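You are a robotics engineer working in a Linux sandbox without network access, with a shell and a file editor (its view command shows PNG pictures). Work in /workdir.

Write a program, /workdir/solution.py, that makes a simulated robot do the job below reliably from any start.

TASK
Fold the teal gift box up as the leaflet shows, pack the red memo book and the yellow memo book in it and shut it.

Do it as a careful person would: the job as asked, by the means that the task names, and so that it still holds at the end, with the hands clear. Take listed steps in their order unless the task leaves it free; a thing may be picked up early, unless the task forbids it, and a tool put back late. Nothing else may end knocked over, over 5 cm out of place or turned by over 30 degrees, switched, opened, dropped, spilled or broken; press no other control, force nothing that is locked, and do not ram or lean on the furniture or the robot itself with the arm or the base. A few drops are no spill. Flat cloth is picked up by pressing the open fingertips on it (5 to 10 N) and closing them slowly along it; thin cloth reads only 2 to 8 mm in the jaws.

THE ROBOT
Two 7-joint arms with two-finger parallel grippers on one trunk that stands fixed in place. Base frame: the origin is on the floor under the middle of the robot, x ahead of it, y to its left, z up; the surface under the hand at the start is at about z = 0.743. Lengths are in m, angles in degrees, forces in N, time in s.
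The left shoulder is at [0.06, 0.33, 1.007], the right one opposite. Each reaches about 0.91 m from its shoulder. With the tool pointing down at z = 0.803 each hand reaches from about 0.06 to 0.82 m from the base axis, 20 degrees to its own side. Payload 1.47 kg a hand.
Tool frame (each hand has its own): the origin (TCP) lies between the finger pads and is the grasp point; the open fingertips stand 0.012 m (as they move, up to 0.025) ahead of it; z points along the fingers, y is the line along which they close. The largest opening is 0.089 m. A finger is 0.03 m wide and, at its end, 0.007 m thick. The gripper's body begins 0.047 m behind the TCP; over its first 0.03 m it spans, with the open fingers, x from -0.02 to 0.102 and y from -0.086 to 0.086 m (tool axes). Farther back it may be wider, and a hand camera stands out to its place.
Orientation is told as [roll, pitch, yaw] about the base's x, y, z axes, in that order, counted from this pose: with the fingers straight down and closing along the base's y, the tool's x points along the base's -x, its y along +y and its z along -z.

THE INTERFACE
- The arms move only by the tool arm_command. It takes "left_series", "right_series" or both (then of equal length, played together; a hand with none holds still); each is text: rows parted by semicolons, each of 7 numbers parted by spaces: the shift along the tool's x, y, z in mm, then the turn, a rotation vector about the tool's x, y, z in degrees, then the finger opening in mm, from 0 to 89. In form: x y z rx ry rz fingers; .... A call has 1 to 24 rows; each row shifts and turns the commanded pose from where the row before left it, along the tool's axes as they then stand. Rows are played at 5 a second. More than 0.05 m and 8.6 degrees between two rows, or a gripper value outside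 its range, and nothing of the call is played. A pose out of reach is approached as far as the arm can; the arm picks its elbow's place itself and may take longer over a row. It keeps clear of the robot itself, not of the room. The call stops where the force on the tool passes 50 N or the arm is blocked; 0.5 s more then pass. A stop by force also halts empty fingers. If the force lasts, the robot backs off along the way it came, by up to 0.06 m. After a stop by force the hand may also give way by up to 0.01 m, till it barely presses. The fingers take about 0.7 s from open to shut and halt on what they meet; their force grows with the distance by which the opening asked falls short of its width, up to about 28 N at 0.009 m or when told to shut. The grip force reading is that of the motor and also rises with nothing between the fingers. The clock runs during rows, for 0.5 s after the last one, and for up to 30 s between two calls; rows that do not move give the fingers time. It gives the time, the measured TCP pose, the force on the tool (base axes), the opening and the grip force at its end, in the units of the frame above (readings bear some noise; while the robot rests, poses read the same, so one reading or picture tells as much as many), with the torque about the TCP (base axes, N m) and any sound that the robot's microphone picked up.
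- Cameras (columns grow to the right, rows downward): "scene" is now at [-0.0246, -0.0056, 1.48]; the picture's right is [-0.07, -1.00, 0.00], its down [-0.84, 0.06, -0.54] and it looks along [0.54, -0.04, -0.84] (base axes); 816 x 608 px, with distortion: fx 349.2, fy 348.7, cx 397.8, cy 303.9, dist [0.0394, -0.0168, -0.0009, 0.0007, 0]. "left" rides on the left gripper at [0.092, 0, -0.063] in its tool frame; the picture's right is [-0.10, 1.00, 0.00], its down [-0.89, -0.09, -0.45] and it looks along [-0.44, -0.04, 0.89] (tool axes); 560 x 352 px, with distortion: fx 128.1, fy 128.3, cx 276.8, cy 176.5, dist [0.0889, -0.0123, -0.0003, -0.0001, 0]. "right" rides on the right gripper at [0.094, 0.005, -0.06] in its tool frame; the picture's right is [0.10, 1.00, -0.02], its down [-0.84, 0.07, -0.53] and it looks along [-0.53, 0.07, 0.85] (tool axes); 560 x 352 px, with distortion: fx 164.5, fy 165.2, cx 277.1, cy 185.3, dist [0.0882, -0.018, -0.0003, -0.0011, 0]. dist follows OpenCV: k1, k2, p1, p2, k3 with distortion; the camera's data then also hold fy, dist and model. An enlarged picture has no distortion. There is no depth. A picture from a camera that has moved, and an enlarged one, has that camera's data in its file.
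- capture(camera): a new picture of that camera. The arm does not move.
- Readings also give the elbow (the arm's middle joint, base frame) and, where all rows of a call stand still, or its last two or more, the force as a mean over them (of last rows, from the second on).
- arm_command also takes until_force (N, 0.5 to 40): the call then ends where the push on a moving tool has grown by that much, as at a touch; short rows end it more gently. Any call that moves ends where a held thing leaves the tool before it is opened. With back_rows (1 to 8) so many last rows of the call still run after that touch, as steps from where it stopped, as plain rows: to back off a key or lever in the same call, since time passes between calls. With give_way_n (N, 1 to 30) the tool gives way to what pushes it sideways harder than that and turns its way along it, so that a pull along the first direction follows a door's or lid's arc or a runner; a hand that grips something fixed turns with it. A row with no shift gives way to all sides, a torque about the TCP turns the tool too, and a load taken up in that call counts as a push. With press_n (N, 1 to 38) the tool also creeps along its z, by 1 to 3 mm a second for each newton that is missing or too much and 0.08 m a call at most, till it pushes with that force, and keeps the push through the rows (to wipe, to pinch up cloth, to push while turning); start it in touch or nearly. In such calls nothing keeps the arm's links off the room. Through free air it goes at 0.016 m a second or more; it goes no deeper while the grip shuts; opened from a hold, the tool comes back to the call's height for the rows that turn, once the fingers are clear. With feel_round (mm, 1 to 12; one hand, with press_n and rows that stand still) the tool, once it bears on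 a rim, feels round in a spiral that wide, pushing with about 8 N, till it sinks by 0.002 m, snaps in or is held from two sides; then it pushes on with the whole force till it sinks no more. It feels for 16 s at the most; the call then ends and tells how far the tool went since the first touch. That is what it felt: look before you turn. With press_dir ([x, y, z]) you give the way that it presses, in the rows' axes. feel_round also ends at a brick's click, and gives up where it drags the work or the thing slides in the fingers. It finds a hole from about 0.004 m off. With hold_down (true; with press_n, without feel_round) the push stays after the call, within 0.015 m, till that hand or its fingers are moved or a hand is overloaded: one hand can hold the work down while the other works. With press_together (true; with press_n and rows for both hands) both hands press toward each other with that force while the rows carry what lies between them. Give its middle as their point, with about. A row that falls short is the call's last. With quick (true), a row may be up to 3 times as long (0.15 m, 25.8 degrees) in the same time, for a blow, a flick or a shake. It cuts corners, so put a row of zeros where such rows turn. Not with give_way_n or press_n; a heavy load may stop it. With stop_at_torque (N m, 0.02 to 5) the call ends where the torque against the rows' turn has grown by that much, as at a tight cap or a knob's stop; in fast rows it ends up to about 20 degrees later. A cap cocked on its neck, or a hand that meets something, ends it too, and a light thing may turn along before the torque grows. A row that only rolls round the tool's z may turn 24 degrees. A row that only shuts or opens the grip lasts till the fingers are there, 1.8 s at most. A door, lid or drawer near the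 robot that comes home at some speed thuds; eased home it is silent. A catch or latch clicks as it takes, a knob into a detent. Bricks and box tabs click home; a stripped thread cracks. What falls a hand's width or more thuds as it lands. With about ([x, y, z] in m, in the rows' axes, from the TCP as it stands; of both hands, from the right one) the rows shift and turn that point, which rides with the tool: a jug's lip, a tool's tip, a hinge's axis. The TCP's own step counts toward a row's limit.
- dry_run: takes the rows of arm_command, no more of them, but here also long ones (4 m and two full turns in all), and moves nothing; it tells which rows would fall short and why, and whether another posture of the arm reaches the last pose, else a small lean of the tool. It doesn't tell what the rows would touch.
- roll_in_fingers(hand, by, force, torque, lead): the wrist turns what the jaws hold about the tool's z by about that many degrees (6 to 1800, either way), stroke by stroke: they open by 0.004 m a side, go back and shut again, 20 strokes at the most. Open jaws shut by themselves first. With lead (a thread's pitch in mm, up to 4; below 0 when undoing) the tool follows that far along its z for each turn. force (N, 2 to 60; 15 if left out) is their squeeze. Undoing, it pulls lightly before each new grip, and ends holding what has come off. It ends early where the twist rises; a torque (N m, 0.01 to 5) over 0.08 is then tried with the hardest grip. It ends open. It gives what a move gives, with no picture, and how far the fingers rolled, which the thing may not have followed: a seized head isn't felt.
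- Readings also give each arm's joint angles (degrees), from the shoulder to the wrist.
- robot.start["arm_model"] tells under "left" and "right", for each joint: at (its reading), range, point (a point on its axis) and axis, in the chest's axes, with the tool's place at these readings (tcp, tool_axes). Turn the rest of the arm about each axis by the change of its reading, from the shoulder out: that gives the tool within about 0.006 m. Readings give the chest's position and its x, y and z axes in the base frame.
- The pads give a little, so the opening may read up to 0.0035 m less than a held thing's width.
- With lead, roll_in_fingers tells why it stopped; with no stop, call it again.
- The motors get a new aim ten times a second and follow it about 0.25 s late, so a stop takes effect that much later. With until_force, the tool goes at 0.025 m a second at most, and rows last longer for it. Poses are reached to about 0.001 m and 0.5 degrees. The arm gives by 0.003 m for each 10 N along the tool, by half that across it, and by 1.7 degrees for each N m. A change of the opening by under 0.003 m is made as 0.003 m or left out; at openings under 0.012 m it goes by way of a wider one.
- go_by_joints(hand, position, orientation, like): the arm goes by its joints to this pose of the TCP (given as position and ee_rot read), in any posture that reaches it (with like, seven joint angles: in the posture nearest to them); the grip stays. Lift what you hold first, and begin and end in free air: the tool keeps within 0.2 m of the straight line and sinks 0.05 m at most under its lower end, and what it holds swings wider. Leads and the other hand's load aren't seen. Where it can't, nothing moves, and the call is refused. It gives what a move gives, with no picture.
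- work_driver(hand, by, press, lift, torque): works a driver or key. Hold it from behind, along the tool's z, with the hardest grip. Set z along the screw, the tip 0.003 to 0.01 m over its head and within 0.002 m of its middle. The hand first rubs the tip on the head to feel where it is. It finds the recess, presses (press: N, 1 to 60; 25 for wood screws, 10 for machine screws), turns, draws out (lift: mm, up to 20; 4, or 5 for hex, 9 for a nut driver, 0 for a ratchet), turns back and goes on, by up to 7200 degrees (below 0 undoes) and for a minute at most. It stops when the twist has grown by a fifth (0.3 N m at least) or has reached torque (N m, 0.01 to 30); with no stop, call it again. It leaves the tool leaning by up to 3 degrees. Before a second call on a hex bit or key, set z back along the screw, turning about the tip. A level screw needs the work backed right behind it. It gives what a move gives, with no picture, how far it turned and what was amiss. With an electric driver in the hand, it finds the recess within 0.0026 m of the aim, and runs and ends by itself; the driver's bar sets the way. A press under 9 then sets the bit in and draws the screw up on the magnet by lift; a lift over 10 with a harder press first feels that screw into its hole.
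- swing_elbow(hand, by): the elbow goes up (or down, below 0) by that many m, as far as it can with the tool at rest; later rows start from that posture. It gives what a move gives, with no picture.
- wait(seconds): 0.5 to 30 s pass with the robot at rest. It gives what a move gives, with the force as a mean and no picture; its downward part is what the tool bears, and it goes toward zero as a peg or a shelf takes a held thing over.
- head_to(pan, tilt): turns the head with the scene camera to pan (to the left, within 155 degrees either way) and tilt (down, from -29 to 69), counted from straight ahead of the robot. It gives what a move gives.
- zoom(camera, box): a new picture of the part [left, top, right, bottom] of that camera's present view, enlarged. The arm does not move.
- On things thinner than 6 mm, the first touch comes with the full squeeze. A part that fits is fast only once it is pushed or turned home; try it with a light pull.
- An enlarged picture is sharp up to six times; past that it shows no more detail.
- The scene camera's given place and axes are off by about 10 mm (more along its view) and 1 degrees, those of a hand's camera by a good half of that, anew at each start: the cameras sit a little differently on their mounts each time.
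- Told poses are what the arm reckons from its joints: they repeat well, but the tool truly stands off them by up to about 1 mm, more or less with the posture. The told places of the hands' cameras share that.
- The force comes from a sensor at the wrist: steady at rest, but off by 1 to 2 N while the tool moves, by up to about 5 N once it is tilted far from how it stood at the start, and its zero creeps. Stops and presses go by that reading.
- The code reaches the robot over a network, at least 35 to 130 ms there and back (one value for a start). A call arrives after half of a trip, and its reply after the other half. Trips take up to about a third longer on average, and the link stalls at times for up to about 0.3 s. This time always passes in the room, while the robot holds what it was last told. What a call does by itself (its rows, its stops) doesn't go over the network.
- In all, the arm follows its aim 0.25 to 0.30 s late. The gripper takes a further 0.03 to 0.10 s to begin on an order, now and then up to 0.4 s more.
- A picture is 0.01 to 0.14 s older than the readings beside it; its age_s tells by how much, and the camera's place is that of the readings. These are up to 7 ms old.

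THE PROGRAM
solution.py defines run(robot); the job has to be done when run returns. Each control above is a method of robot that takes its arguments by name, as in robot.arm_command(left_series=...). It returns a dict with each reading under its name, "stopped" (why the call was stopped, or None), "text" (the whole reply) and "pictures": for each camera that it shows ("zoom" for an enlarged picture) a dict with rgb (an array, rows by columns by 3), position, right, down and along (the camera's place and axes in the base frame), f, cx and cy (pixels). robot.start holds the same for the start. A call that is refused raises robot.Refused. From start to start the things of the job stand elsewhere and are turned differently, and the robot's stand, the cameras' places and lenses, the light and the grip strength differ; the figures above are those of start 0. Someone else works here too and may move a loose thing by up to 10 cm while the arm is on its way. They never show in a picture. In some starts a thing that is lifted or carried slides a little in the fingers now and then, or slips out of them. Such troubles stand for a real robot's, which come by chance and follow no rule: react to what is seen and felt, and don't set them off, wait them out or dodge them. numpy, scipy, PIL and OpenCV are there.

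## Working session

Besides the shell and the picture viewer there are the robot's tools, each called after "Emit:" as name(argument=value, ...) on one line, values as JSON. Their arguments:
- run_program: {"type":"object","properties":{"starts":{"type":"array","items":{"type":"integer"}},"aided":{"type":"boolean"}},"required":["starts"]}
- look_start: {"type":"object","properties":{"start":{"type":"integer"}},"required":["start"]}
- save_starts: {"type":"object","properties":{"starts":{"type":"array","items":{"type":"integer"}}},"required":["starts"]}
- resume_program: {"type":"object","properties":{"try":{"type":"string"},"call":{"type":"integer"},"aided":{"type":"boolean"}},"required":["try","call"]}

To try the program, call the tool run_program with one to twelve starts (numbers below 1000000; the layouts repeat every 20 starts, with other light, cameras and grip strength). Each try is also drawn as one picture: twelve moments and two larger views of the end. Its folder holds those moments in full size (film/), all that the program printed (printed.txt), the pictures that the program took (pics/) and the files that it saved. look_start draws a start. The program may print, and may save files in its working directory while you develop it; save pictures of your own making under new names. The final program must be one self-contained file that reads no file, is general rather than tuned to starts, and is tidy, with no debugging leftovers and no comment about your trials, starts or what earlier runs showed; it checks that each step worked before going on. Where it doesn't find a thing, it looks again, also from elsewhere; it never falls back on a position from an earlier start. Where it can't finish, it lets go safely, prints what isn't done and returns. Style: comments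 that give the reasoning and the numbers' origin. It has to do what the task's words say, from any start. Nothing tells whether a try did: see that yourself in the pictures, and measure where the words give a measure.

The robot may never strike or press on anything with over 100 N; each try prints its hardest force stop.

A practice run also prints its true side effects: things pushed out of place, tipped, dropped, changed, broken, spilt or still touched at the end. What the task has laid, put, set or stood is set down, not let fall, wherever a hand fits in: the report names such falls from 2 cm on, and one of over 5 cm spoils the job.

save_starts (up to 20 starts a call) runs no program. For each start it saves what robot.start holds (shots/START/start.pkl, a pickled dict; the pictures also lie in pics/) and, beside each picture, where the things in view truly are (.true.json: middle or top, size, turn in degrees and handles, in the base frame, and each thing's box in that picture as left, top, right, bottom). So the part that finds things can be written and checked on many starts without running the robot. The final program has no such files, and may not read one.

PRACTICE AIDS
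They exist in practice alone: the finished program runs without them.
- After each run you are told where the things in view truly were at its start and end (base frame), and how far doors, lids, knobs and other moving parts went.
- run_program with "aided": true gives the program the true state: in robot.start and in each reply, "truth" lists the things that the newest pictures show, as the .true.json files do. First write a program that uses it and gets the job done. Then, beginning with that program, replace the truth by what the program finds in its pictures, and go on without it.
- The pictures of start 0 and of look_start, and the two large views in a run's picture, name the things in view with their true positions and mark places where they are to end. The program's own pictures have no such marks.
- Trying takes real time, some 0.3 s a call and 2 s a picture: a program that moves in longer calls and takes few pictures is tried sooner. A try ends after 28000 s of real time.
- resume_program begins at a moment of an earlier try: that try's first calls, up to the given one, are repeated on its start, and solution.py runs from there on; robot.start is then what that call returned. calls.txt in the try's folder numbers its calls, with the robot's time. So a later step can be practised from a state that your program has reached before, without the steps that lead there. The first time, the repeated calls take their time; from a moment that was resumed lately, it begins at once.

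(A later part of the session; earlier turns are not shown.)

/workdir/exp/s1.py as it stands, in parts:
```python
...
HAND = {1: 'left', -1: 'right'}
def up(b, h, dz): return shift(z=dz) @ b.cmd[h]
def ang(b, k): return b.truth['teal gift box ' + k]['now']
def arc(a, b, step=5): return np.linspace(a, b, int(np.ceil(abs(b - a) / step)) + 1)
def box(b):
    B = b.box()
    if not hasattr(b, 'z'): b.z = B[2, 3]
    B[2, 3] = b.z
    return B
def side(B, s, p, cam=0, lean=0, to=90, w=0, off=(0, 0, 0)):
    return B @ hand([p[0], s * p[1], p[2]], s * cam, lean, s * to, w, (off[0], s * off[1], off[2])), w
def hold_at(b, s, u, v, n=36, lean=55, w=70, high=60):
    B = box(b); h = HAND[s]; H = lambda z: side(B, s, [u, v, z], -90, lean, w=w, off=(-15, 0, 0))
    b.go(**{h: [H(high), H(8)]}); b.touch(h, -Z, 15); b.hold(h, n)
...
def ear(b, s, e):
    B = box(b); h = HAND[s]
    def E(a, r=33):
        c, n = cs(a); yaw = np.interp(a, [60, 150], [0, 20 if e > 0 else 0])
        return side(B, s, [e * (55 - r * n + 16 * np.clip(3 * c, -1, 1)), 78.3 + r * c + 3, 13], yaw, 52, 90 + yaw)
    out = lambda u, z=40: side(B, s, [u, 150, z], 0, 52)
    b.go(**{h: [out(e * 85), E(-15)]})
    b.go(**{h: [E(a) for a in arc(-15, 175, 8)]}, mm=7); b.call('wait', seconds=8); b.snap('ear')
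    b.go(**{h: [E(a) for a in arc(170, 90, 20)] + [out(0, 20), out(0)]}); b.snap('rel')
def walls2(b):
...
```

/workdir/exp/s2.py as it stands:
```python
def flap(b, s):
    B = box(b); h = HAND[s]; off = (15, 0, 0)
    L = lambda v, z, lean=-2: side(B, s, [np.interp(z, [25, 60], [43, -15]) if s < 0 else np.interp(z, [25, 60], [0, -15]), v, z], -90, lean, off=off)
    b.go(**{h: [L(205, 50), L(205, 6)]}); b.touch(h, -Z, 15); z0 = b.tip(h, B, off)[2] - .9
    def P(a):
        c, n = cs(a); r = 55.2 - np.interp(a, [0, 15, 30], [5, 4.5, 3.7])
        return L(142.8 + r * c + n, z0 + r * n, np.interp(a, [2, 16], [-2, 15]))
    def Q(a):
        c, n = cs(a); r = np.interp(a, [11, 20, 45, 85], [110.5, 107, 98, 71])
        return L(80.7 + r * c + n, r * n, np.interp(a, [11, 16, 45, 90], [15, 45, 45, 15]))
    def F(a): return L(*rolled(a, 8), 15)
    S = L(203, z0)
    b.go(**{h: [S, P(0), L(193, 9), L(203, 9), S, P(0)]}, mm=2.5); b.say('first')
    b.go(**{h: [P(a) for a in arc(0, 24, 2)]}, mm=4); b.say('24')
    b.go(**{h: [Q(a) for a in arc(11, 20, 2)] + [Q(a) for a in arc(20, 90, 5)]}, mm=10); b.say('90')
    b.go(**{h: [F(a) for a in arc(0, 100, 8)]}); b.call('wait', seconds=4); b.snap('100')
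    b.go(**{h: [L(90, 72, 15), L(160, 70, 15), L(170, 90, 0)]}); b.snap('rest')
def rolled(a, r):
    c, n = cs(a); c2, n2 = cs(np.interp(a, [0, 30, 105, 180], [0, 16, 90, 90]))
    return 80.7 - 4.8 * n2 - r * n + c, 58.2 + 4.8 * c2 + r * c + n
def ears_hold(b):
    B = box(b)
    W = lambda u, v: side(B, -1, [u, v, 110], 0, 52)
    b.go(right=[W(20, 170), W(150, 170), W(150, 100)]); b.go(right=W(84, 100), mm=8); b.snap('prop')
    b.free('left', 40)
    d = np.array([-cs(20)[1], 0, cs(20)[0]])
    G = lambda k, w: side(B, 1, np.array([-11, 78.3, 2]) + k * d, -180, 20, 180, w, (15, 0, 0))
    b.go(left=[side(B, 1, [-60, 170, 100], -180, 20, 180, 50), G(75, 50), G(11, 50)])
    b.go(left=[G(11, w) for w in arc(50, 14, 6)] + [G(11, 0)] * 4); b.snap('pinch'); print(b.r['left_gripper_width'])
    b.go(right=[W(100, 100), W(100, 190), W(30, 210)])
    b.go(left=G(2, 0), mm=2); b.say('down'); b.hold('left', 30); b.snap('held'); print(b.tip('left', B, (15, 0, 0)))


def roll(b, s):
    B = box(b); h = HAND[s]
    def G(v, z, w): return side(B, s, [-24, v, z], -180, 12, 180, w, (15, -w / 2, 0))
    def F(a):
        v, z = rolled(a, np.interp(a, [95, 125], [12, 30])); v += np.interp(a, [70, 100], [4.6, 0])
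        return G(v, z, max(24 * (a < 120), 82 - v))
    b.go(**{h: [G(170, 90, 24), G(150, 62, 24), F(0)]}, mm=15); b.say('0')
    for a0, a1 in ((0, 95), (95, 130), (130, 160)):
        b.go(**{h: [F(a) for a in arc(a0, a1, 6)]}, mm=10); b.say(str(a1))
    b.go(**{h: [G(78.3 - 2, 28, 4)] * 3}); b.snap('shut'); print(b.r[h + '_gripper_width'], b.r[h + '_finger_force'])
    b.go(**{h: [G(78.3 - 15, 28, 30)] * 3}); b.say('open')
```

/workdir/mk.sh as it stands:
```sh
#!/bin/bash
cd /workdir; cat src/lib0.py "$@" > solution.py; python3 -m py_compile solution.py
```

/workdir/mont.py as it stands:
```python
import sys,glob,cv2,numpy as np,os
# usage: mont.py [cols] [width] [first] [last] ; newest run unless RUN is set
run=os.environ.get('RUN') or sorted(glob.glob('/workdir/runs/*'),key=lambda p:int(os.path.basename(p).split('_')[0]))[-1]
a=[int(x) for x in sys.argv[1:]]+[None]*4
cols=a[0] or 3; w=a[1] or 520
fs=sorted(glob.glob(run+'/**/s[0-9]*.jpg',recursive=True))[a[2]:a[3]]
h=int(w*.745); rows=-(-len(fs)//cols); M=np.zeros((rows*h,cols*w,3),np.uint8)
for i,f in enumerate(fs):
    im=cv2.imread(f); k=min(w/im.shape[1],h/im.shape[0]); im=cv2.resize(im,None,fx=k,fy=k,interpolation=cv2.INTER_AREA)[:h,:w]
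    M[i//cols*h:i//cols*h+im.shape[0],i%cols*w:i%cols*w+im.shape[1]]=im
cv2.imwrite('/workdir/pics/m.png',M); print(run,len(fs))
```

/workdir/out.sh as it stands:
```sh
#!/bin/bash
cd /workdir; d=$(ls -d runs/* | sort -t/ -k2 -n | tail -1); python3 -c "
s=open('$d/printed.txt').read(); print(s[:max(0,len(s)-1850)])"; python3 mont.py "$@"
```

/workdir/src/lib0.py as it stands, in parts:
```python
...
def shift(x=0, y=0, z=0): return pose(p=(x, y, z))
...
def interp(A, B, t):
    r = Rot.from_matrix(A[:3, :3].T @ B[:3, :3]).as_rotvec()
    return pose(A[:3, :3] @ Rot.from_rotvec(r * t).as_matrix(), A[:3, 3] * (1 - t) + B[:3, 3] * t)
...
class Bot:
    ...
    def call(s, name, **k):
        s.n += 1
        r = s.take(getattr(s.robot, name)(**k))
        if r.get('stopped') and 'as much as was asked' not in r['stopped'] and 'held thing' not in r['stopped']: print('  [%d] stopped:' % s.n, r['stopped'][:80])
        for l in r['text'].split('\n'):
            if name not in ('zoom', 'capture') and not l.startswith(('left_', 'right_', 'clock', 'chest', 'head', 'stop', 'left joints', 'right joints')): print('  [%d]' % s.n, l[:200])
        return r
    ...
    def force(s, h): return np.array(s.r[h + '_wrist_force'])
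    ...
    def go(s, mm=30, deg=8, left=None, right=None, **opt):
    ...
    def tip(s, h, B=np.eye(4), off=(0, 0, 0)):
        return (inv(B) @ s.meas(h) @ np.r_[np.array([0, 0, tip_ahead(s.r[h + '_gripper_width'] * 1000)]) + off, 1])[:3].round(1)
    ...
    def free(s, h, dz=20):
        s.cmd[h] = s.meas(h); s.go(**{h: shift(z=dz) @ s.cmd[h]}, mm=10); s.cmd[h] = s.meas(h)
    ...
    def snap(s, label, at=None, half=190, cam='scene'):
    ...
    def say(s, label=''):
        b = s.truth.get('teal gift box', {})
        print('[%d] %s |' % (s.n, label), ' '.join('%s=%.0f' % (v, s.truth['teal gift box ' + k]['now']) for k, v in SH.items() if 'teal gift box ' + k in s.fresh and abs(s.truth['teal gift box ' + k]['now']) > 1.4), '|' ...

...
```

Emit:
resume_program(try="033_start12", call=84, aided=true)

```text
start 12: the program ran to its end; ended at 271 s after 23 calls; force stops 0; side effects: gift box is still touched; gift box left front ear is still touched; gift box left back ear is still touched; gift box left side is still touched; picture: runs/037_start12/film.png
truly, at the start (base frame, m): teal gift box middle [0.437, 0.099, 0.736], turned -86.0 degrees; red memo book middle [0.435, -0.299, 0.753], turned -137.0 degrees; teal gift box inside top [0.441, 0.099, 0.737], turned -86.0 degrees; yellow memo book middle [0.467, -0.211, 0.753], turned -166.0 degrees; stock board middle [0.452, -0.254, 0.74], turned -19.0 degrees; teal gift box left outer wall middle [0.428, 0.208, 0.736], turned to -0.0 degrees (shut 90.0, open 0.0); teal gift box left wall top middle [0.426, 0.239, 0.736], turned to 0.0 degrees (shut 90.0, open 0.0); teal gift box left back ear middle [0.509, 0.206, 0.736], turned to 0.0 degrees (shut 90.0, open 0.0); teal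 gift box left front ear middle [0.349, 0.194, 0.736], turned to -0.0 degrees (shut 90.0, open 0.0); teal gift box back wall middle [0.518, 0.105, 0.736], turned to -0.0 degrees (shut 90.0, open 0.0); teal gift box front wall middle [0.355, 0.093, 0.736], turned to 0.0 degrees (shut 90.0, open 0.0); teal gift box left inner wall middle [0.424, 0.269, 0.736], turned to 0.0 degrees (shut 90.0, open 0.0); teal gift box left lid wing middle [0.594, 0.204, 0.736], turned to 0.0 degrees (shut 90.0, open 0.0); teal gift box right outer wall middle [0.445, -0.01, 0.736], turned to -0.0 degrees (shut 90.0, open 0.0); teal gift box lid middle [0.599, 0.111, 0.736], turned to -0.0 degrees (shut 90.0, open 0.0); teal gift box right back ear middle [0.524, 0.003, 0.736], turned to 0.0 degrees (shut 90.0, open 0.0)
truly, at the end (base frame, m): teal gift box middle [0.452, 0.103, 0.736], turned -88.0 degrees; red memo book middle [0.435, -0.299, 0.753], turned -137.0 degrees; teal gift box inside top [0.456, 0.103, 0.737], turned -88.0 degrees; yellow memo book middle [0.467, -0.211, 0.753], turned -166.0 degrees; teal gift box left front ear middle [0.415, 0.18, 0.766], turned to 90.6 degrees (shut 90.0, open 0.0); teal gift box left back ear middle [0.478, 0.182, 0.762], turned to 90.6 degrees (shut 90.0, open 0.0); teal gift box left outer wall middle [0.447, 0.212, 0.736], turned to 0.0 degrees (shut 90.0, open 0.0); teal gift box left wall top middle [0.446, 0.243, 0.736], turned to -0.3 degrees (shut 90.0, open 0.0); teal gift box front wall middle [0.395, 0.101, 0.764], turned to 82.5 degrees (shut 90.0, open 0.0); teal gift box left inner wall middle [0.445, 0.273, 0.736], turned to 0.2 degrees (shut 90.0, open 0.0); teal gift box back wall middle [0.504, 0.105, 0.765], turned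 to 91.5 degrees (shut 90.0, open 0.0); teal gift box right wall top middle [0.456, -0.013, 0.783], turned to 41.7 degrees (shut 90.0, open 0.0); teal gift box left lid wing middle [0.5, 0.199, 0.847], turned to 0.1 degrees (shut 90.0, open 0.0); teal gift box right inner wall middle [0.455, 0.012, 0.799], turned to 57.2 degrees (shut 90.0, open 0.0); teal gift box right lid wing middle [0.508, 0.011, 0.847], turned to -1.3 degrees (shut 90.0, open 0.0); teal gift box lid middle [0.504, 0.105, 0.845], turned to -1.5 degrees (shut 90.0, open 0.0)
truly, parts that move: teal gift box left outer wall turns from 90 (shut) to 0 (open) degrees: -0 at the start, -0 to 0.1 on the way, 0 at the end; teal gift box left wall top turns from 90 (shut) to 0 (open) degrees: 0 at the start, -0.4 to 0 on the way, -0.3 at the end; teal gift box left back ear turns from 90 (shut) to 0 (open) degrees: 0 at the start, 0 to 96 on the way, 90.6 at the end; teal gift box left front ear turns from 90 (shut) to 0 (open) degrees: -0 at the start, -0 to 101 on the way, 90.6 at the end; teal gift box back wall turns from 90 (shut) to 0 (open) degrees: -0 at the start, -0 to 92 on the way, 91.5 at the end; teal gift box front wall turns from 90 (shut) to 0 (open) degrees: 0 at the start, 0 to 82.6 on the way, 82.5 at the end; teal gift box left inner wall turns from 90 (shut) to 0 (open) degrees: 0 at the start, 0 to 0.4 on the way, 0.2 at the end; teal gift box left lid wing turns from 90 (shut) to 0 (open) degrees: 0 at the start, 0 to 0.1 on the way, 0.1 at the end
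[88] first | F=82 B=92 LFE=90 LBE=91 LID=-4 | 451 103 736 -88.0 0 L -8 3 28 R -2 -11 6
[89] 24 | F=82 B=92 RT=11 RI=12 LFE=90 LBE=91 | 451 103 736 -87.0 0 L -9 4 29 R 1 -7 2
[91] 90 | F=82 RO=90 RT=3 RI=2 LFE=90 RFE=103 LBE=91 RBE=96 RW=-4 | 451 103 736 -88.0 0 L -6 3 29 R 0 -1 0
[95] 100 | F=82 RO=90 RT=68 RI=8 LFE=91 RFE=103 LBE=91 RBE=96 RW=-2 | 451 103 736 -88.0 0 L -6 4 30 R -6 -8 14
[97] rest | F=82 B=92 RO=50 RT=36 RI=2 LFE=91 LBE=91 | 451 103 736 -88.0 0 L -6 4 30 R 0 -0 0
[98] 0 | F=82 RO=82 RT=40 RI=3 LFE=91 RFE=103 LBE=91 RBE=96 | 452 103 736 -88.0 0 L -7 4 31 R 0 -1 0
[99] 95 | F=82 RO=89 RT=80 RI=11 LFE=91 RFE=103 LBE=91 RBE=96 | 452 103 736 -88.0 0 L -7 4 31 R 2 -1 3
[100] 130 | F=82 RO=91 RT=57 RI=62 LFE=91 RFE=102 LBE=91 RBE=112 | 452 103 736 -88.0 0 L -6 4 30 R 1 -6 14
[101] 160 | F=82 RO=90 RT=69 RI=90 LFE=91 RFE=93 LBE=91 RBE=96 | 452 103 736 -88.0 0 L -6 4 30 R 1 -1 2
[103] shut | F=82 RO=90 RT=70 RI=110 LFE=91 RFE=90 LBE=91 RBE=90 | 452 103 736 -88.0 0 L -6 4 30 R 0 -2 3
0.0067 6.3
[104] open | F=82 RO=90 RT=68 RI=90 LFE=91 RFE=90 LBE=91 RBE=90 | 452 103 736 -88.0 0 L -6 4 31 R -0 0 1
[107] end | F=82 B=92 RT=42 RI=57 LFE=91 LBE=91 LID=-2 | 452 103 736 -88.0 0 L -7 5 31 R 1 -0 1
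```

```bash
cd /workdir && ./out.sh 4 420
```

```text
/workdir/runs/037_start12 4
```

View /workdir/pics/m.png

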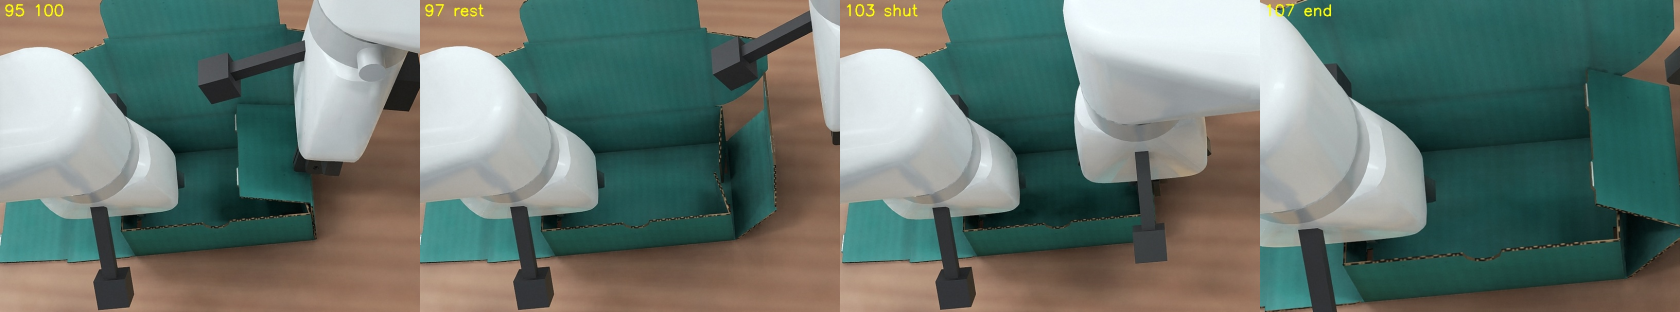

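```bash
cd /workdir && cat > exp/r.py <<'E'
N0 = 103
def main(b):
    b.call('capture', camera='scene'); B = box(b); s = -1; h = 'right'; b.w[h] = 4; T = b.cmd[h]
    G = lambda dz, w: (shift(z=dz) @ T, w)
    def rep(l): print(l, [ang(b, 'right ' + k) for k in ('outer wall', 'wall top', 'inner wall')], ang(b, 'front wall'), b.force(h), b.r[h + '_gripper_width'], b.r[h + '_finger_force'], b.tip(h, B))
    for z in (-4, -8): b.go(right=G(z, 4), mm=2); rep(z)
    b.go(right=[G(-8, 0)] * 3); rep('w0')
    for z in (-12, -16, -20, -24):
        b.go(right=G(z, 0), mm=2); rep(z)
    b.go(right=[G(-14, 0)] + [G(-14, 30)] * 3); rep('open')
E
./mk.sh exp/s1.py exp/s2.py exp/r.py
```

```text
(no output)
```

Emit:
resume_program(try="037_start12", call=103, aided=true)

```text
start 12: the program ran to its end; ended at 281 s after 9 calls; force stops 0; side effects: gift box is still touched; gift box left front ear is still touched; gift box left back ear is still touched; gift box right inner is still touched; gift box left side is still touched; picture: runs/038_start12/film.png
truly, at the start (base frame, m): teal gift box middle [0.437, 0.099, 0.736], turned -86.0 degrees; red memo book middle [0.435, -0.299, 0.753], turned -137.0 degrees; teal gift box inside top [0.441, 0.099, 0.737], turned -86.0 degrees; yellow memo book middle [0.467, -0.211, 0.753], turned -166.0 degrees; stock board middle [0.452, -0.254, 0.74], turned -19.0 degrees; teal gift box left outer wall middle [0.428, 0.208, 0.736], turned to -0.0 degrees (shut 90.0, open 0.0); teal gift box left wall top middle [0.426, 0.239, 0.736], turned to 0.0 degrees (shut 90.0, open 0.0); teal gift box left back ear middle [0.509, 0.206, 0.736], turned to 0.0 degrees (shut 90.0, open 0.0); teal gift box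 left front ear middle [0.349, 0.194, 0.736], turned to -0.0 degrees (shut 90.0, open 0.0); teal gift box back wall middle [0.518, 0.105, 0.736], turned to -0.0 degrees (shut 90.0, open 0.0); teal gift box front wall middle [0.355, 0.093, 0.736], turned to 0.0 degrees (shut 90.0, open 0.0); teal gift box left inner wall middle [0.424, 0.269, 0.736], turned to 0.0 degrees (shut 90.0, open 0.0); teal gift box left lid wing middle [0.594, 0.204, 0.736], turned to 0.0 degrees (shut 90.0, open 0.0); teal gift box right outer wall middle [0.445, -0.01, 0.736], turned to -0.0 degrees (shut 90.0, open 0.0); teal gift box lid middle [0.599, 0.111, 0.736], turned to -0.0 degrees (shut 90.0, open 0.0); teal gift box right back ear middle [0.524, 0.003, 0.736], turned to 0.0 degrees (shut 90.0, open 0.0)
truly, at the end (base frame, m): teal gift box middle [0.452, 0.103, 0.736], turned -88.0 degrees; red memo book middle [0.435, -0.299, 0.753], turned -137.0 degrees; teal gift box inside top [0.455, 0.103, 0.737], turned -88.0 degrees; yellow memo book middle [0.467, -0.211, 0.753], turned -166.0 degrees; teal gift box right inner wall middle [0.454, 0.034, 0.768], turned to 98.6 degrees (shut 90.0, open 0.0); teal gift box right outer wall middle [0.454, 0.022, 0.765], turned to 89.0 degrees (shut 90.0, open 0.0); teal gift box right front ear middle [0.421, 0.023, 0.766], turned to 89.3 degrees (shut 90.0, open 0.0); teal gift box right wall top middle [0.454, 0.023, 0.794], turned to 64.8 degrees (shut 90.0, open 0.0); teal gift box left front ear middle [0.415, 0.18, 0.766], turned to 90.5 degrees (shut 90.0, open 0.0); teal gift box left back ear middle [0.478, 0.182, 0.762], turned to 90.5 degrees (shut 90.0, open 0.0); teal gift box left outer wall middle [0.448, 0.212, 0.736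], turned to 0.0 degrees (shut 90.0, open 0.0); teal gift box right back ear middle [0.484, 0.025, 0.762], turned to 89.8 degrees (shut 90.0, open 0.0); teal gift box left wall top middle [0.447, 0.243, 0.736], turned to -0.3 degrees (shut 90.0, open 0.0); teal gift box front wall middle [0.394, 0.101, 0.764], turned to 82.6 degrees (shut 90.0, open 0.0); teal gift box left inner wall middle [0.446, 0.273, 0.736], turned to 0.2 degrees (shut 90.0, open 0.0); teal gift box back wall middle [0.504, 0.105, 0.765], turned to 91.4 degrees (shut 90.0, open 0.0)
truly, parts that move: teal gift box left outer wall turns from 90 (shut) to 0 (open) degrees: -0 at the start, -0 to -0 on the way, 0 at the end; teal gift box left wall top turns from 90 (shut) to 0 (open) degrees: 0 at the start, -0.3 to 0 on the way, -0.3 at the end; teal gift box left back ear turns from 90 (shut) to 0 (open) degrees: 0 at the start, 0 to 90.7 on the way, 90.5 at the end; teal gift box left front ear turns from 90 (shut) to 0 (open) degrees: -0 at the start, -0 to 90.6 on the way, 90.5 at the end; teal gift box back wall turns from 90 (shut) to 0 (open) degrees: -0 at the start, -0 to 92 on the way, 91.4 at the end; teal gift box front wall turns from 90 (shut) to 0 (open) degrees: 0 at the start, 0 to 82.6 on the way, 82.6 at the end; teal gift box left inner wall turns from 90 (shut) to 0 (open) degrees: 0 at the start, 0 to 0.2 on the way, 0.2 at the end; teal gift box left lid wing turns from 90 (shut) to 0 (open) degrees: 0 at the start, 0 to 0.1 on the way, 0.1 at the end
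-4 [90.4, 70.0, 110.2] 82.5 [-0.4 -4.4  8.6] 0.0067 6.8 [ -9.9 -78.4  30.3]
-8 [90.4, 70.0, 110.2] 82.5 [-0.6 -4.7  8.8] 0.0067 6.9 [ -9.6 -78.3  26.4]
w0 [90.4, 70.0, 110.2] 82.6 [-0.2 -4.4  7.9] 0.0067 6.2 [ -9.4 -78.2  25.9]
-12 [90.4, 70.0, 110.2] 82.6 [-0.4 -4.4  8.2] 0.0064 6.5 [ -9.2 -78.3  22.1]
-16 [90.4, 70.0, 110.1] 82.6 [ 0.5 -4.3  8.7] 0.0064 6.9 [ -9.  -78.4  18.1]
-20 [90.4, 70.1, 110.1] 82.6 [ 0.8 -4.7  8.5] 0.0064 6.4 [ -9.3 -78.3  14.4]
-24 [90.3, 70.2, 110.0] 82.6 [ 0.5 -4.7  8.4] 0.0064 6.8 [ -9.1 -78.2  10.6]
open [89.0, 64.8, 98.6] 82.6 [-0.3  0.5  0. ] 0.0301 0.4 [-10.3 -77.3  17.1]
```

```bash
cd /workdir
python3 - <<'E'
s=open('/workdir/exp/s1.py').read()
s=s.replace("arc(-15, 175, 8)]}, mm=7); b.call('wait', seconds=8); b.snap('ear')","arc(-15, 145, 8)]}, mm=7); b.call('wait', seconds=4); b.say('ear')")
s=s.replace("arc(170, 90, 20)] + [out(0, 20), out(0)]}); b.snap('rel')","arc(140, 60, 20)] + [out(0, 20), out(0)]})")
open('/workdir/exp/s1.py','w').write(s)
s=open('/workdir/exp/s2.py').read()
s=s.replace("arc(0, 100, 8)]}); b.call('wait', seconds=4); b.snap('100')","arc(0, 70, 8)]}); b.say('70')").replace("b.say('first')","").replace("b.say('24')","").replace("b.snap('rest')","").replace("b.say('90')","").replace("b.say('down'); ","").replace("b.snap('prop')","")
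s=s[:s.index('def roll(')]+'''
def roll(b, s):
    B = box(b); h = HAND[s]
    def rep(l): print(b.n, l, [ang(b, h + ' ' + k) for k in ('outer wall', 'wall top', 'inner wall', 'front ear', 'back ear')], b.force(h), b.r[h + '_gripper_width'], b.r[h + '_finger_force'])
    def G(v, z, w): return side(B, s, [-24, v, z], -180, 12, 180, w, (15, -w / 2, 0))
    def F(a):
        v, z = rolled(a, np.interp(a, [110, 165], [10, 24])); v += np.interp(a, [70, 100], [4.6, 0])
        return G(v, z, 24 if a < 135 else 82 - v)
    b.go(**{h: [G(170, 90, 24), G(150, 62, 24), F(0)]}, mm=15); b.snap('0')
    b.go(**{h: [F(a) for a in arc(0, 112, 8)]}); rep('112'); b.call('wait', seconds=10); rep('dwell')
    for a0, a1 in ((112, 135), (135, 160)):
        b.go(**{h: [F(a) for a in arc(a0, a1, 6)]}, mm=10); rep(a1)
    b.go(**{h: [G(77.8, 33, 1), G(77.8, 31, 1), G(77.8, 29, 1)]}); rep('shut')
    for z in (24, 19, 14): b.go(**{h: G(77.8, z, 1)}, mm=2); rep(z)
    b.go(**{h: [G(77.8, 22, 1)] + [G(78.3 - 15, 22, 30)] * 3}); rep('open')
'''
open('/workdir/exp/s2.py','w').write(s)
E
cat > exp/r.py <<'E'
N0 = 36
def main(b):
    b.call('capture', camera='scene')
    b.go(left=side(box(b), 1, [-95, 150, 40], 0, 52)); ear(b, 1, -1); ear(b, 1, 1)
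    hold_at(b, 1, 0, 175, w=80, high=50, lean=40); b.free('right', 40)
    b.go(right=side(box(b), -1, [0, 160, 60], 0, 52))
    ear(b, -1, -1); ear(b, -1, 1)
    ears_hold(b); flap(b, -1); roll(b, -1)
    b.go(right=up(b, 'right', 70)); b.go(right=shift(y=-100) @ b.cmd['right']); b.snap('end', half=130)
E
./mk.sh exp/s1.py exp/s2.py exp/r.py
```

```text
(no output)
```

Emit:
resume_program(try="029_start12", call=36, aided=true)

```text
start 12: the program ran to its end; ended at 260 s after 61 calls; force stops 0; side effects: gift box is still touched; gift box left front ear is still touched; gift box left back ear is still touched; gift box left side is still touched; picture: runs/039_start12/film.png
truly, at the start (base frame, m): teal gift box middle [0.437, 0.099, 0.736], turned -86.0 degrees; red memo book middle [0.435, -0.299, 0.753], turned -137.0 degrees; teal gift box inside top [0.441, 0.099, 0.737], turned -86.0 degrees; yellow memo book middle [0.467, -0.211, 0.753], turned -166.0 degrees; stock board middle [0.452, -0.254, 0.74], turned -19.0 degrees; teal gift box left outer wall middle [0.428, 0.208, 0.736], turned to -0.0 degrees (shut 90.0, open 0.0); teal gift box left wall top middle [0.426, 0.239, 0.736], turned to 0.0 degrees (shut 90.0, open 0.0); teal gift box left back ear middle [0.509, 0.206, 0.736], turned to 0.0 degrees (shut 90.0, open 0.0); teal gift box left front ear middle [0.349, 0.194, 0.736], turned to -0.0 degrees (shut 90.0, open 0.0); teal gift box back wall middle [0.518, 0.105, 0.736], turned to -0.0 degrees (shut 90.0, open 0.0); teal gift box front wall middle [0.355, 0.093, 0.736], turned to 0.0 degrees (shut 90.0, open 0.0); teal gift box left inner wall middle [0.424, 0.269, 0.736], turned to 0.0 degrees (shut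 90.0, open 0.0); teal gift box left lid wing middle [0.594, 0.204, 0.736], turned to 0.0 degrees (shut 90.0, open 0.0); teal gift box right outer wall middle [0.445, -0.01, 0.736], turned to -0.0 degrees (shut 90.0, open 0.0); teal gift box lid middle [0.599, 0.111, 0.736], turned to -0.0 degrees (shut 90.0, open 0.0); teal gift box right back ear middle [0.524, 0.003, 0.736], turned to 0.0 degrees (shut 90.0, open 0.0)
truly, at the end (base frame, m): teal gift box middle [0.45, 0.103, 0.736], turned -88.0 degrees; red memo book middle [0.435, -0.299, 0.753], turned -137.0 degrees; teal gift box inside top [0.454, 0.103, 0.737], turned -88.0 degrees; yellow memo book middle [0.467, -0.211, 0.753], turned -166.0 degrees; teal gift box left front ear middle [0.418, 0.18, 0.762], turned to 90.2 degrees (shut 90.0, open 0.0); teal gift box left back ear middle [0.477, 0.182, 0.762], turned to 90.2 degrees (shut 90.0, open 0.0); teal gift box left outer wall middle [0.447, 0.212, 0.736], turned to 0.0 degrees (shut 90.0, open 0.0); teal gift box left wall top middle [0.445, 0.243, 0.736], turned to -0.3 degrees (shut 90.0, open 0.0); teal gift box front wall middle [0.398, 0.101, 0.764], turned to 91.9 degrees (shut 90.0, open 0.0); teal gift box right inner wall middle [0.456, -0.057, 0.761], turned to -0.1 degrees (shut 90.0, open 0.0); teal gift box left inner wall middle [0.444, 0.273, 0.736], turned to 0.3 degrees (shut 90.0, open 0.0); teal gift box back wall middle [0.503, 0.105, 0.765], turned to 91.6 degrees (shut 90.0, open 0.0); teal gift box left lid wing middle [0.498, 0.198, 0.847], turned to 0.1 degrees (shut 90.0, open 0.0); teal gift box right lid wing middle [0.506, 0.011, 0.847], turned to -1.0 degrees (shut 90.0, open 0.0); teal gift box right wall top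 middle [0.456, -0.036, 0.739], turned to 47.4 degrees (shut 90.0, open 0.0); teal gift box lid middle [0.502, 0.105, 0.845], turned to -1.1 degrees (shut 90.0, open 0.0)
truly, parts that move: teal gift box left outer wall turns from 90 (shut) to 0 (open) degrees: -0 at the start, -2.1 to 0.8 on the way, 0 at the end; teal gift box left wall top turns from 90 (shut) to 0 (open) degrees: 0 at the start, -0.3 to 0 on the way, -0.3 at the end; teal gift box left back ear turns from 90 (shut) to 0 (open) degrees: 0 at the start, 0 to 136.2 on the way, 90.2 at the end; teal gift box left front ear turns from 90 (shut) to 0 (open) degrees: -0 at the start, -8.5 to 143 on the way, 90.2 at the end; teal gift box back wall turns from 90 (shut) to 0 (open) degrees: -0 at the start, -0 to 142.3 on the way, 91.6 at the end; teal gift box front wall turns from 90 (shut) to 0 (open) degrees: 0 at the start, -36.9 to 145.1 on the way, 91.9 at the end; teal gift box left inner wall turns from 90 (shut) to 0 (open) degrees: 0 at the start, 0 to 0.4 on the way, 0.3 at the end; teal gift box left lid wing turns from 90 (shut) to 0 (open) degrees: 0 at the start, 0 to 0.1 on the way, 0.1 at the end
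[42] ear | F=82 B=69 LFE=143 | 445 103 736 -88.0 0 L 1 2 1 R -4 -3 36
[47] ear | F=81 B=77 LFE=82 LBE=136 | 445 103 736 -88.0 0 L -0 3 1 R -4 -3 36
  [52] right off by 14.9 mm 0.5 deg [ 0.  -0.1  0. ]
[57] ear | F=82 B=77 LFE=82 RFE=146 LBE=78 | 446 103 736 -88.0 0 L -7 -0 36 R 1 -1 0
[62] ear | F=81 B=76 LFE=82 RFE=84 LBE=78 RBE=139 | 446 103 736 -88.0 0 L -7 -0 36 R -0 -1 0
[71] pinch | F=80 B=82 LFE=90 LBE=90 RBE=80 | 444 104 736 -88.0 0 L -1 0 1 R 0 -0 0
0.0019
[75] held | F=92 B=92 LFE=90 LBE=90 | 448 103 736 -88.0 0 L -10 4 31 R 0 -0 0
[-10.8  78.    1.8]
[82] 70 | F=92 RT=47 LFE=90 RFE=80 LBE=90 RBE=80 | 450 103 736 -88.0 0 L -7 3 29 R 0 0 0
[85] 0 | F=92 B=92 LFE=90 RFE=80 LBE=90 RBE=80 | 450 103 736 -88.0 0 L -5 2 30 R 0 -0 0
86 112 [0.8, 47.4, -0.1, 80.0, 80.2] [ 0.1 -0.1  0.4] 0.024 0.0
87 dwell [0.8, 47.4, -0.1, 80.0, 80.2] [ 0.1 -0.3  0.5] 0.024 0.0
88 135 [0.8, 47.4, -0.1, 86.1, 80.2] [0.1 0.1 0.4] 0.0179 0.1
89 160 [0.8, 47.4, -0.1, 86.0, 80.2] [ 0.  -0.2  0.3] 0.0154 0.1
90 shut [0.8, 47.4, -0.1, 90.6, 80.2] [-2.8 -6.5 16.8] 0.0019 24.0
91 24 [0.8, 47.4, -0.1, 90.8, 80.2] [-5.3 -9.8 27.5] 0.0019 24.1
  [92] right off by 13.5 mm 0.5 deg [ -5.1 -11.3  29.8]
92 19 [0.8, 47.4, -0.1, 90.8, 79.3] [ -5.1 -11.3  29.8] 0.0019 24.5
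  [93] right off by 13.8 mm 0.5 deg [ -3.1 -11.   29.9]
93 14 [0.8, 47.4, -0.1, 90.9, 79.2] [ -3.1 -11.   29.9] 0.0019 23.8
94 open [0.8, 47.4, -0.1, 87.0, 75.2] [ 0.3 -0.2  0. ] 0.0301 0.1
[97] end | F=92 B=92 RT=47 LFE=90 LBE=90 | 450 103 736 -88.0 0 L -6 3 30 R 0 0 0
```

```bash
cd /workdir && ./out.sh 4 420
```

```text
/workdir/runs/039_start12 4
```

View /workdir/pics/m.png

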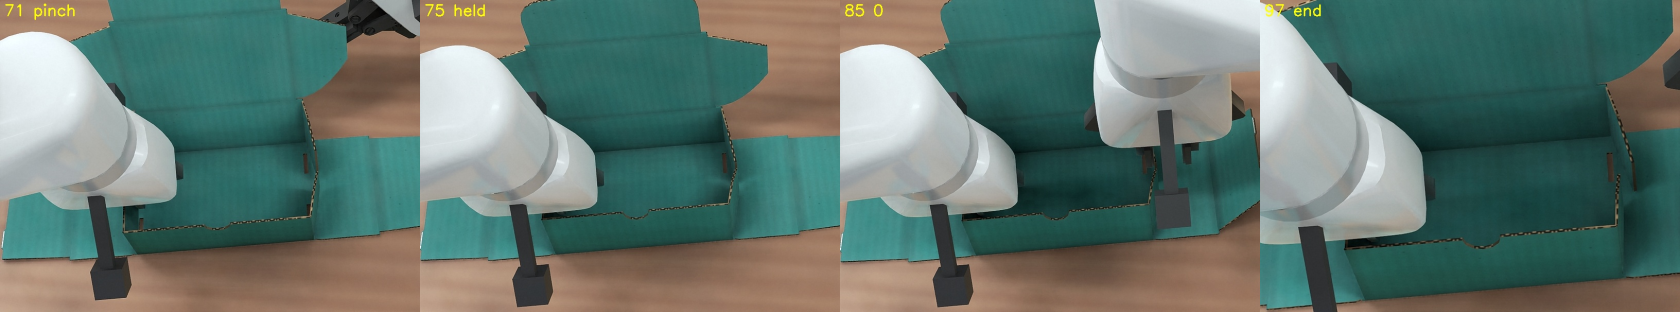

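```bash
cd /workdir
grep -n "" runs/039_start12/calls.txt | sed -n 60,66p
python3 - <<'E'
s=open('/workdir/exp/s2.py').read()
s=s.replace("[110.5, 107, 98, 71]","[110.5, 107, 98, 85]").replace("arc(20, 90, 5)","arc(20, 100, 5)")
s=s.replace("    b.go(**{h: [F(a) for a in arc(0, 70, 8)]}); b.say('70')\n","    b.call('wait', seconds=4); b.say('up')\n")
s=s.replace("[L(90, 72, 15), L(160, 70, 15), L(170, 90, 0)]","[L(175, 80, 15)]")
s=s.replace("return G(v, z, 24 if a < 135 else 82 - v)","return G(v, z, 0 if a < 30 else 24 if a < 135 else 82 - v)").replace("[G(170, 90, 24), G(150, 62, 24), F(0)]","[G(200, 90, 0), G(170, 62, 0), F(0)]")
s=s.replace("b.go(**{h: [F(a) for a in arc(0, 112, 8)]}); rep('112')","b.go(**{h: [F(a) for a in arc(0, 40, 8)]}); rep('40'); b.go(**{h: [F(a) for a in arc(40, 112, 8)]}); rep('112')")
s=s.replace("[W(20, 170), W(150, 170), W(150, 100)]","[W(20, 190), W(150, 190), W(150, 100)]")
open('/workdir/exp/s2.py','w').write(s)
E
cat > exp/r.py <<'E'
N0 = 63
def main(b):
    b.call('capture', camera='scene')
    flap(b, -1); ears_hold(b); roll(b, -1)
    b.go(right=up(b, 'right', 70)); b.go(right=shift(y=-100) @ b.cmd['right']); b.snap('end', half=130)
E
./mk.sh exp/s1.py exp/s2.py exp/r.py
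```

```text
60:60 171.4 s arm_command
61:61 172.3 s arm_command
62:62 176.8 s wait
63:63 179.4 s arm_command
64:64 182.3 s arm_command
65:65 184.8 s arm_command
66:66 185.8 s arm_command
```

Emit:
resume_program(try="039_start12", call=63, aided=true)

```text
start 12: the program ran to its end; ended at 268 s after 37 calls; force stops 0; side effects: gift box is still touched; gift box left front ear is still touched; gift box left back ear is still touched; gift box left side is still touched; picture: runs/040_start12/film.png
truly, at the start (base frame, m): teal gift box middle [0.437, 0.099, 0.736], turned -86.0 degrees; red memo book middle [0.435, -0.299, 0.753], turned -137.0 degrees; teal gift box inside top [0.441, 0.099, 0.737], turned -86.0 degrees; yellow memo book middle [0.467, -0.211, 0.753], turned -166.0 degrees; stock board middle [0.452, -0.254, 0.74], turned -19.0 degrees; teal gift box left outer wall middle [0.428, 0.208, 0.736], turned to -0.0 degrees (shut 90.0, open 0.0); teal gift box left wall top middle [0.426, 0.239, 0.736], turned to 0.0 degrees (shut 90.0, open 0.0); teal gift box left back ear middle [0.509, 0.206, 0.736], turned to 0.0 degrees (shut 90.0, open 0.0); teal gift box left front ear middle [0.349, 0.194, 0.736], turned to -0.0 degrees (shut 90.0, open 0.0); teal gift box back wall middle [0.518, 0.105, 0.736], turned to -0.0 degrees (shut 90.0, open 0.0); teal gift box front wall middle [0.355, 0.093, 0.736], turned to 0.0 degrees (shut 90.0, open 0.0); teal gift box left inner wall middle [0.424, 0.269, 0.736], turned to 0.0 degrees (shut 90.0, open 0.0); teal gift box left lid wing middle [0.594, 0.204, 0.736], turned to 0.0 degrees (shut 90.0, open 0.0); teal gift box right outer wall middle [0.445, -0.01, 0.736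], turned to -0.0 degrees (shut 90.0, open 0.0); teal gift box lid middle [0.599, 0.111, 0.736], turned to -0.0 degrees (shut 90.0, open 0.0); teal gift box right back ear middle [0.524, 0.003, 0.736], turned to 0.0 degrees (shut 90.0, open 0.0)
truly, at the end (base frame, m): teal gift box middle [0.455, 0.108, 0.736], turned -87.0 degrees; red memo book middle [0.435, -0.299, 0.753], turned -137.0 degrees; teal gift box inside top [0.459, 0.108, 0.737], turned -87.0 degrees; yellow memo book middle [0.467, -0.211, 0.753], turned -166.0 degrees; teal gift box left front ear middle [0.422, 0.184, 0.762], turned to 91.1 degrees (shut 90.0, open 0.0); teal gift box left back ear middle [0.48, 0.187, 0.762], turned to 91.2 degrees (shut 90.0, open 0.0); teal gift box left outer wall middle [0.449, 0.217, 0.736], turned to 0.0 degrees (shut 90.0, open 0.0); teal gift box left wall top middle [0.447, 0.248, 0.736], turned to -0.2 degrees (shut 90.0, open 0.0); teal gift box front wall middle [0.403, 0.105, 0.764], turned to 91.9 degrees (shut 90.0, open 0.0); teal gift box right inner wall middle [0.462, -0.001, 0.812], turned to 9.1 degrees (shut 90.0, open 0.0); teal gift box left inner wall middle [0.445, 0.278, 0.736], turned to 0.4 degrees (shut 90.0, open 0.0); teal gift box back wall middle [0.508, 0.111, 0.765], turned to 91.7 degrees (shut 90.0, open 0.0); teal gift box right wall top middle [0.462, -0.009, 0.783], turned to 46.3 degrees (shut 90.0, open 0.0); teal gift box left lid wing middle [0.504, 0.205, 0.847], turned to 0.1 degrees (shut 90.0, open 0.0); teal gift box right lid wing middle [0.515, 0.017, 0.847], turned to 0.6 degrees (shut 90.0, open 0.0); teal gift box lid middle [0.51, 0.111, 0.845], turned to -4.4 degrees (shut 90.0, open 0.0)
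truly, parts that move: teal gift box left outer wall turns from 90 (shut) to 0 (open) degrees: -0 at the start, -0.1 to 11.2 on the way, 0 at the end; teal gift box left wall top turns from 90 (shut) to 0 (open) degrees: 0 at the start, -0.5 to 1.4 on the way, -0.2 at the end; teal gift box left back ear turns from 90 (shut) to 0 (open) degrees: 0 at the start, 0 to 136.2 on the way, 91.2 at the end; teal gift box left front ear turns from 90 (shut) to 0 (open) degrees: -0 at the start, -1.2 to 143 on the way, 91.1 at the end; teal gift box back wall turns from 90 (shut) to 0 (open) degrees: -0 at the start, -0 to 91.9 on the way, 91.7 at the end; teal gift box front wall turns from 90 (shut) to 0 (open) degrees: 0 at the start, 0 to 91.9 on the way, 91.9 at the end; teal gift box left inner wall turns from 90 (shut) to 0 (open) degrees: 0 at the start, 0 to 1 on the way, 0.4 at the end; teal gift box left lid wing turns from 90 (shut) to 0 (open) degrees: 0 at the start, 0 to 0.1 on the way, 0.1 at the end
[71] up | F=80 LO=11 RO=91 LFE=82 RFE=96 LBE=78 RBE=94 | 447 105 752 -87.0 11 L -6 0 35 R 1 -2 1
  [75] left off by 13.1 mm 1.1 deg [0.6 1.4 0.5]
[79] pinch | F=80 B=82 LFE=90 RBE=80 RW=2 | 448 103 736 -88.0 0 L -0 1 2 R 0 -0 0
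0.0019
[83] held | F=92 B=92 LFE=90 RFE=88 RW=2 | 451 103 736 -87.0 0 L -11 4 32 R 0 -0 0
[-11.5  77.4   2. ]
[86] 0 | F=92 B=92 RO=87 RT=8 RI=11 LFE=91 RFE=89 RBE=89 RW=-2 | 455 109 736 -86.0 0 L -4 11 29 R 0 -1 0
87 40 [90.2, 15.3, 16.1, 89.6, 89.6] [ 0.  -1.1  2.1] 0.0237 0.1
88 112 [90.4, 33.6, 23.0, 89.9, 89.9] [ 0.5 -0.2  5.5] 0.0253 0.3
89 dwell [90.4, 37.6, 19.7, 89.8, 89.8] [ 0.5 -0.4  4.6] 0.0253 0.0
90 135 [89.8, 50.7, 18.7, 89.5, 89.5] [ 1.5 -1.   5.6] 0.0205 0.1
91 160 [89.7, 68.0, 12.5, 89.5, 89.5] [-0.9 -0.8 16.6] 0.0211 16.2
  [92] right off by 16.0 mm 0.6 deg [-0.8  0.6 23.4]
92 shut [87.0, 82.6, 9.4, 89.4, 89.4] [-0.8  0.6 23.4] 0.0243 21.5
  [93] right off by 18.3 mm 1.0 deg [-0.5  0.8 27. ]
93 24 [87.0, 82.3, 11.0, 89.4, 89.4] [-0.5  0.8 27. ] 0.0275 20.7
  [94] right off by 14.6 mm 1.0 deg [ 4.9  6.  16.3]
94 19 [86.1, 82.5, 11.4, 89.4, 89.4] [ 4.9  6.  16.3] 0.0333 17.7
  [95] right off by 13.7 mm 1.0 deg [ 4.4  3.6 16.4]
95 14 [85.6, 78.5, 18.2, 89.4, 89.4] [ 4.4  3.6 16.4] 0.0339 15.7
97 open [85.3, 82.4, 12.6, 89.4, 89.4] [2.5 2.3 8.8] 0.0339 4.0
[100] end | F=92 B=92 RO=51 RT=46 RI=9 LFE=91 LID=-4 | 455 108 736 -87.0 0 L -4 10 31 R 0 -0 0
```

```bash
cd /workdir && ./out.sh 4 420
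```

```text
/workdir/runs/040_start12 4
```

View /workdir/pics/m.png

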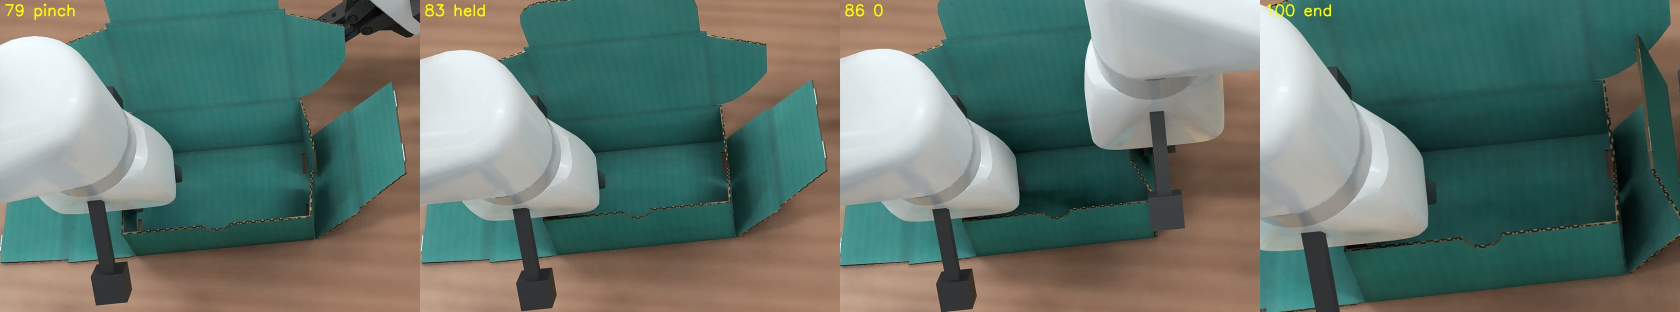

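```bash
cd /workdir && python3 - <<'E'
s=open('/workdir/exp/s2.py').read()
s=s.replace("    b.go(**{h: [G(200, 90, 0), G(170, 62, 0), F(0)]}, mm=15); b.snap('0')","    b.go(**{h: [shift(-30, s * 50, 50) @ b.cmd[h], G(250, 150, 0), G(200, 90, 0), G(170, 62, 0)]}); B = box(b); b.go(**{h: F(0)}, mm=15); b.say('0')")
open('/workdir/exp/s2.py','w').write(s)
E
cat > exp/r.py <<'E'
N0 = 83
def main(b):
    b.call('capture', camera='scene')
    roll(b, -1)
    b.go(right=up(b, 'right', 70)); b.go(right=shift(y=-100) @ b.cmd['right']); b.snap('end', half=130)
E
./mk.sh exp/s1.py exp/s2.py exp/r.py
```

```text
(no output)
```

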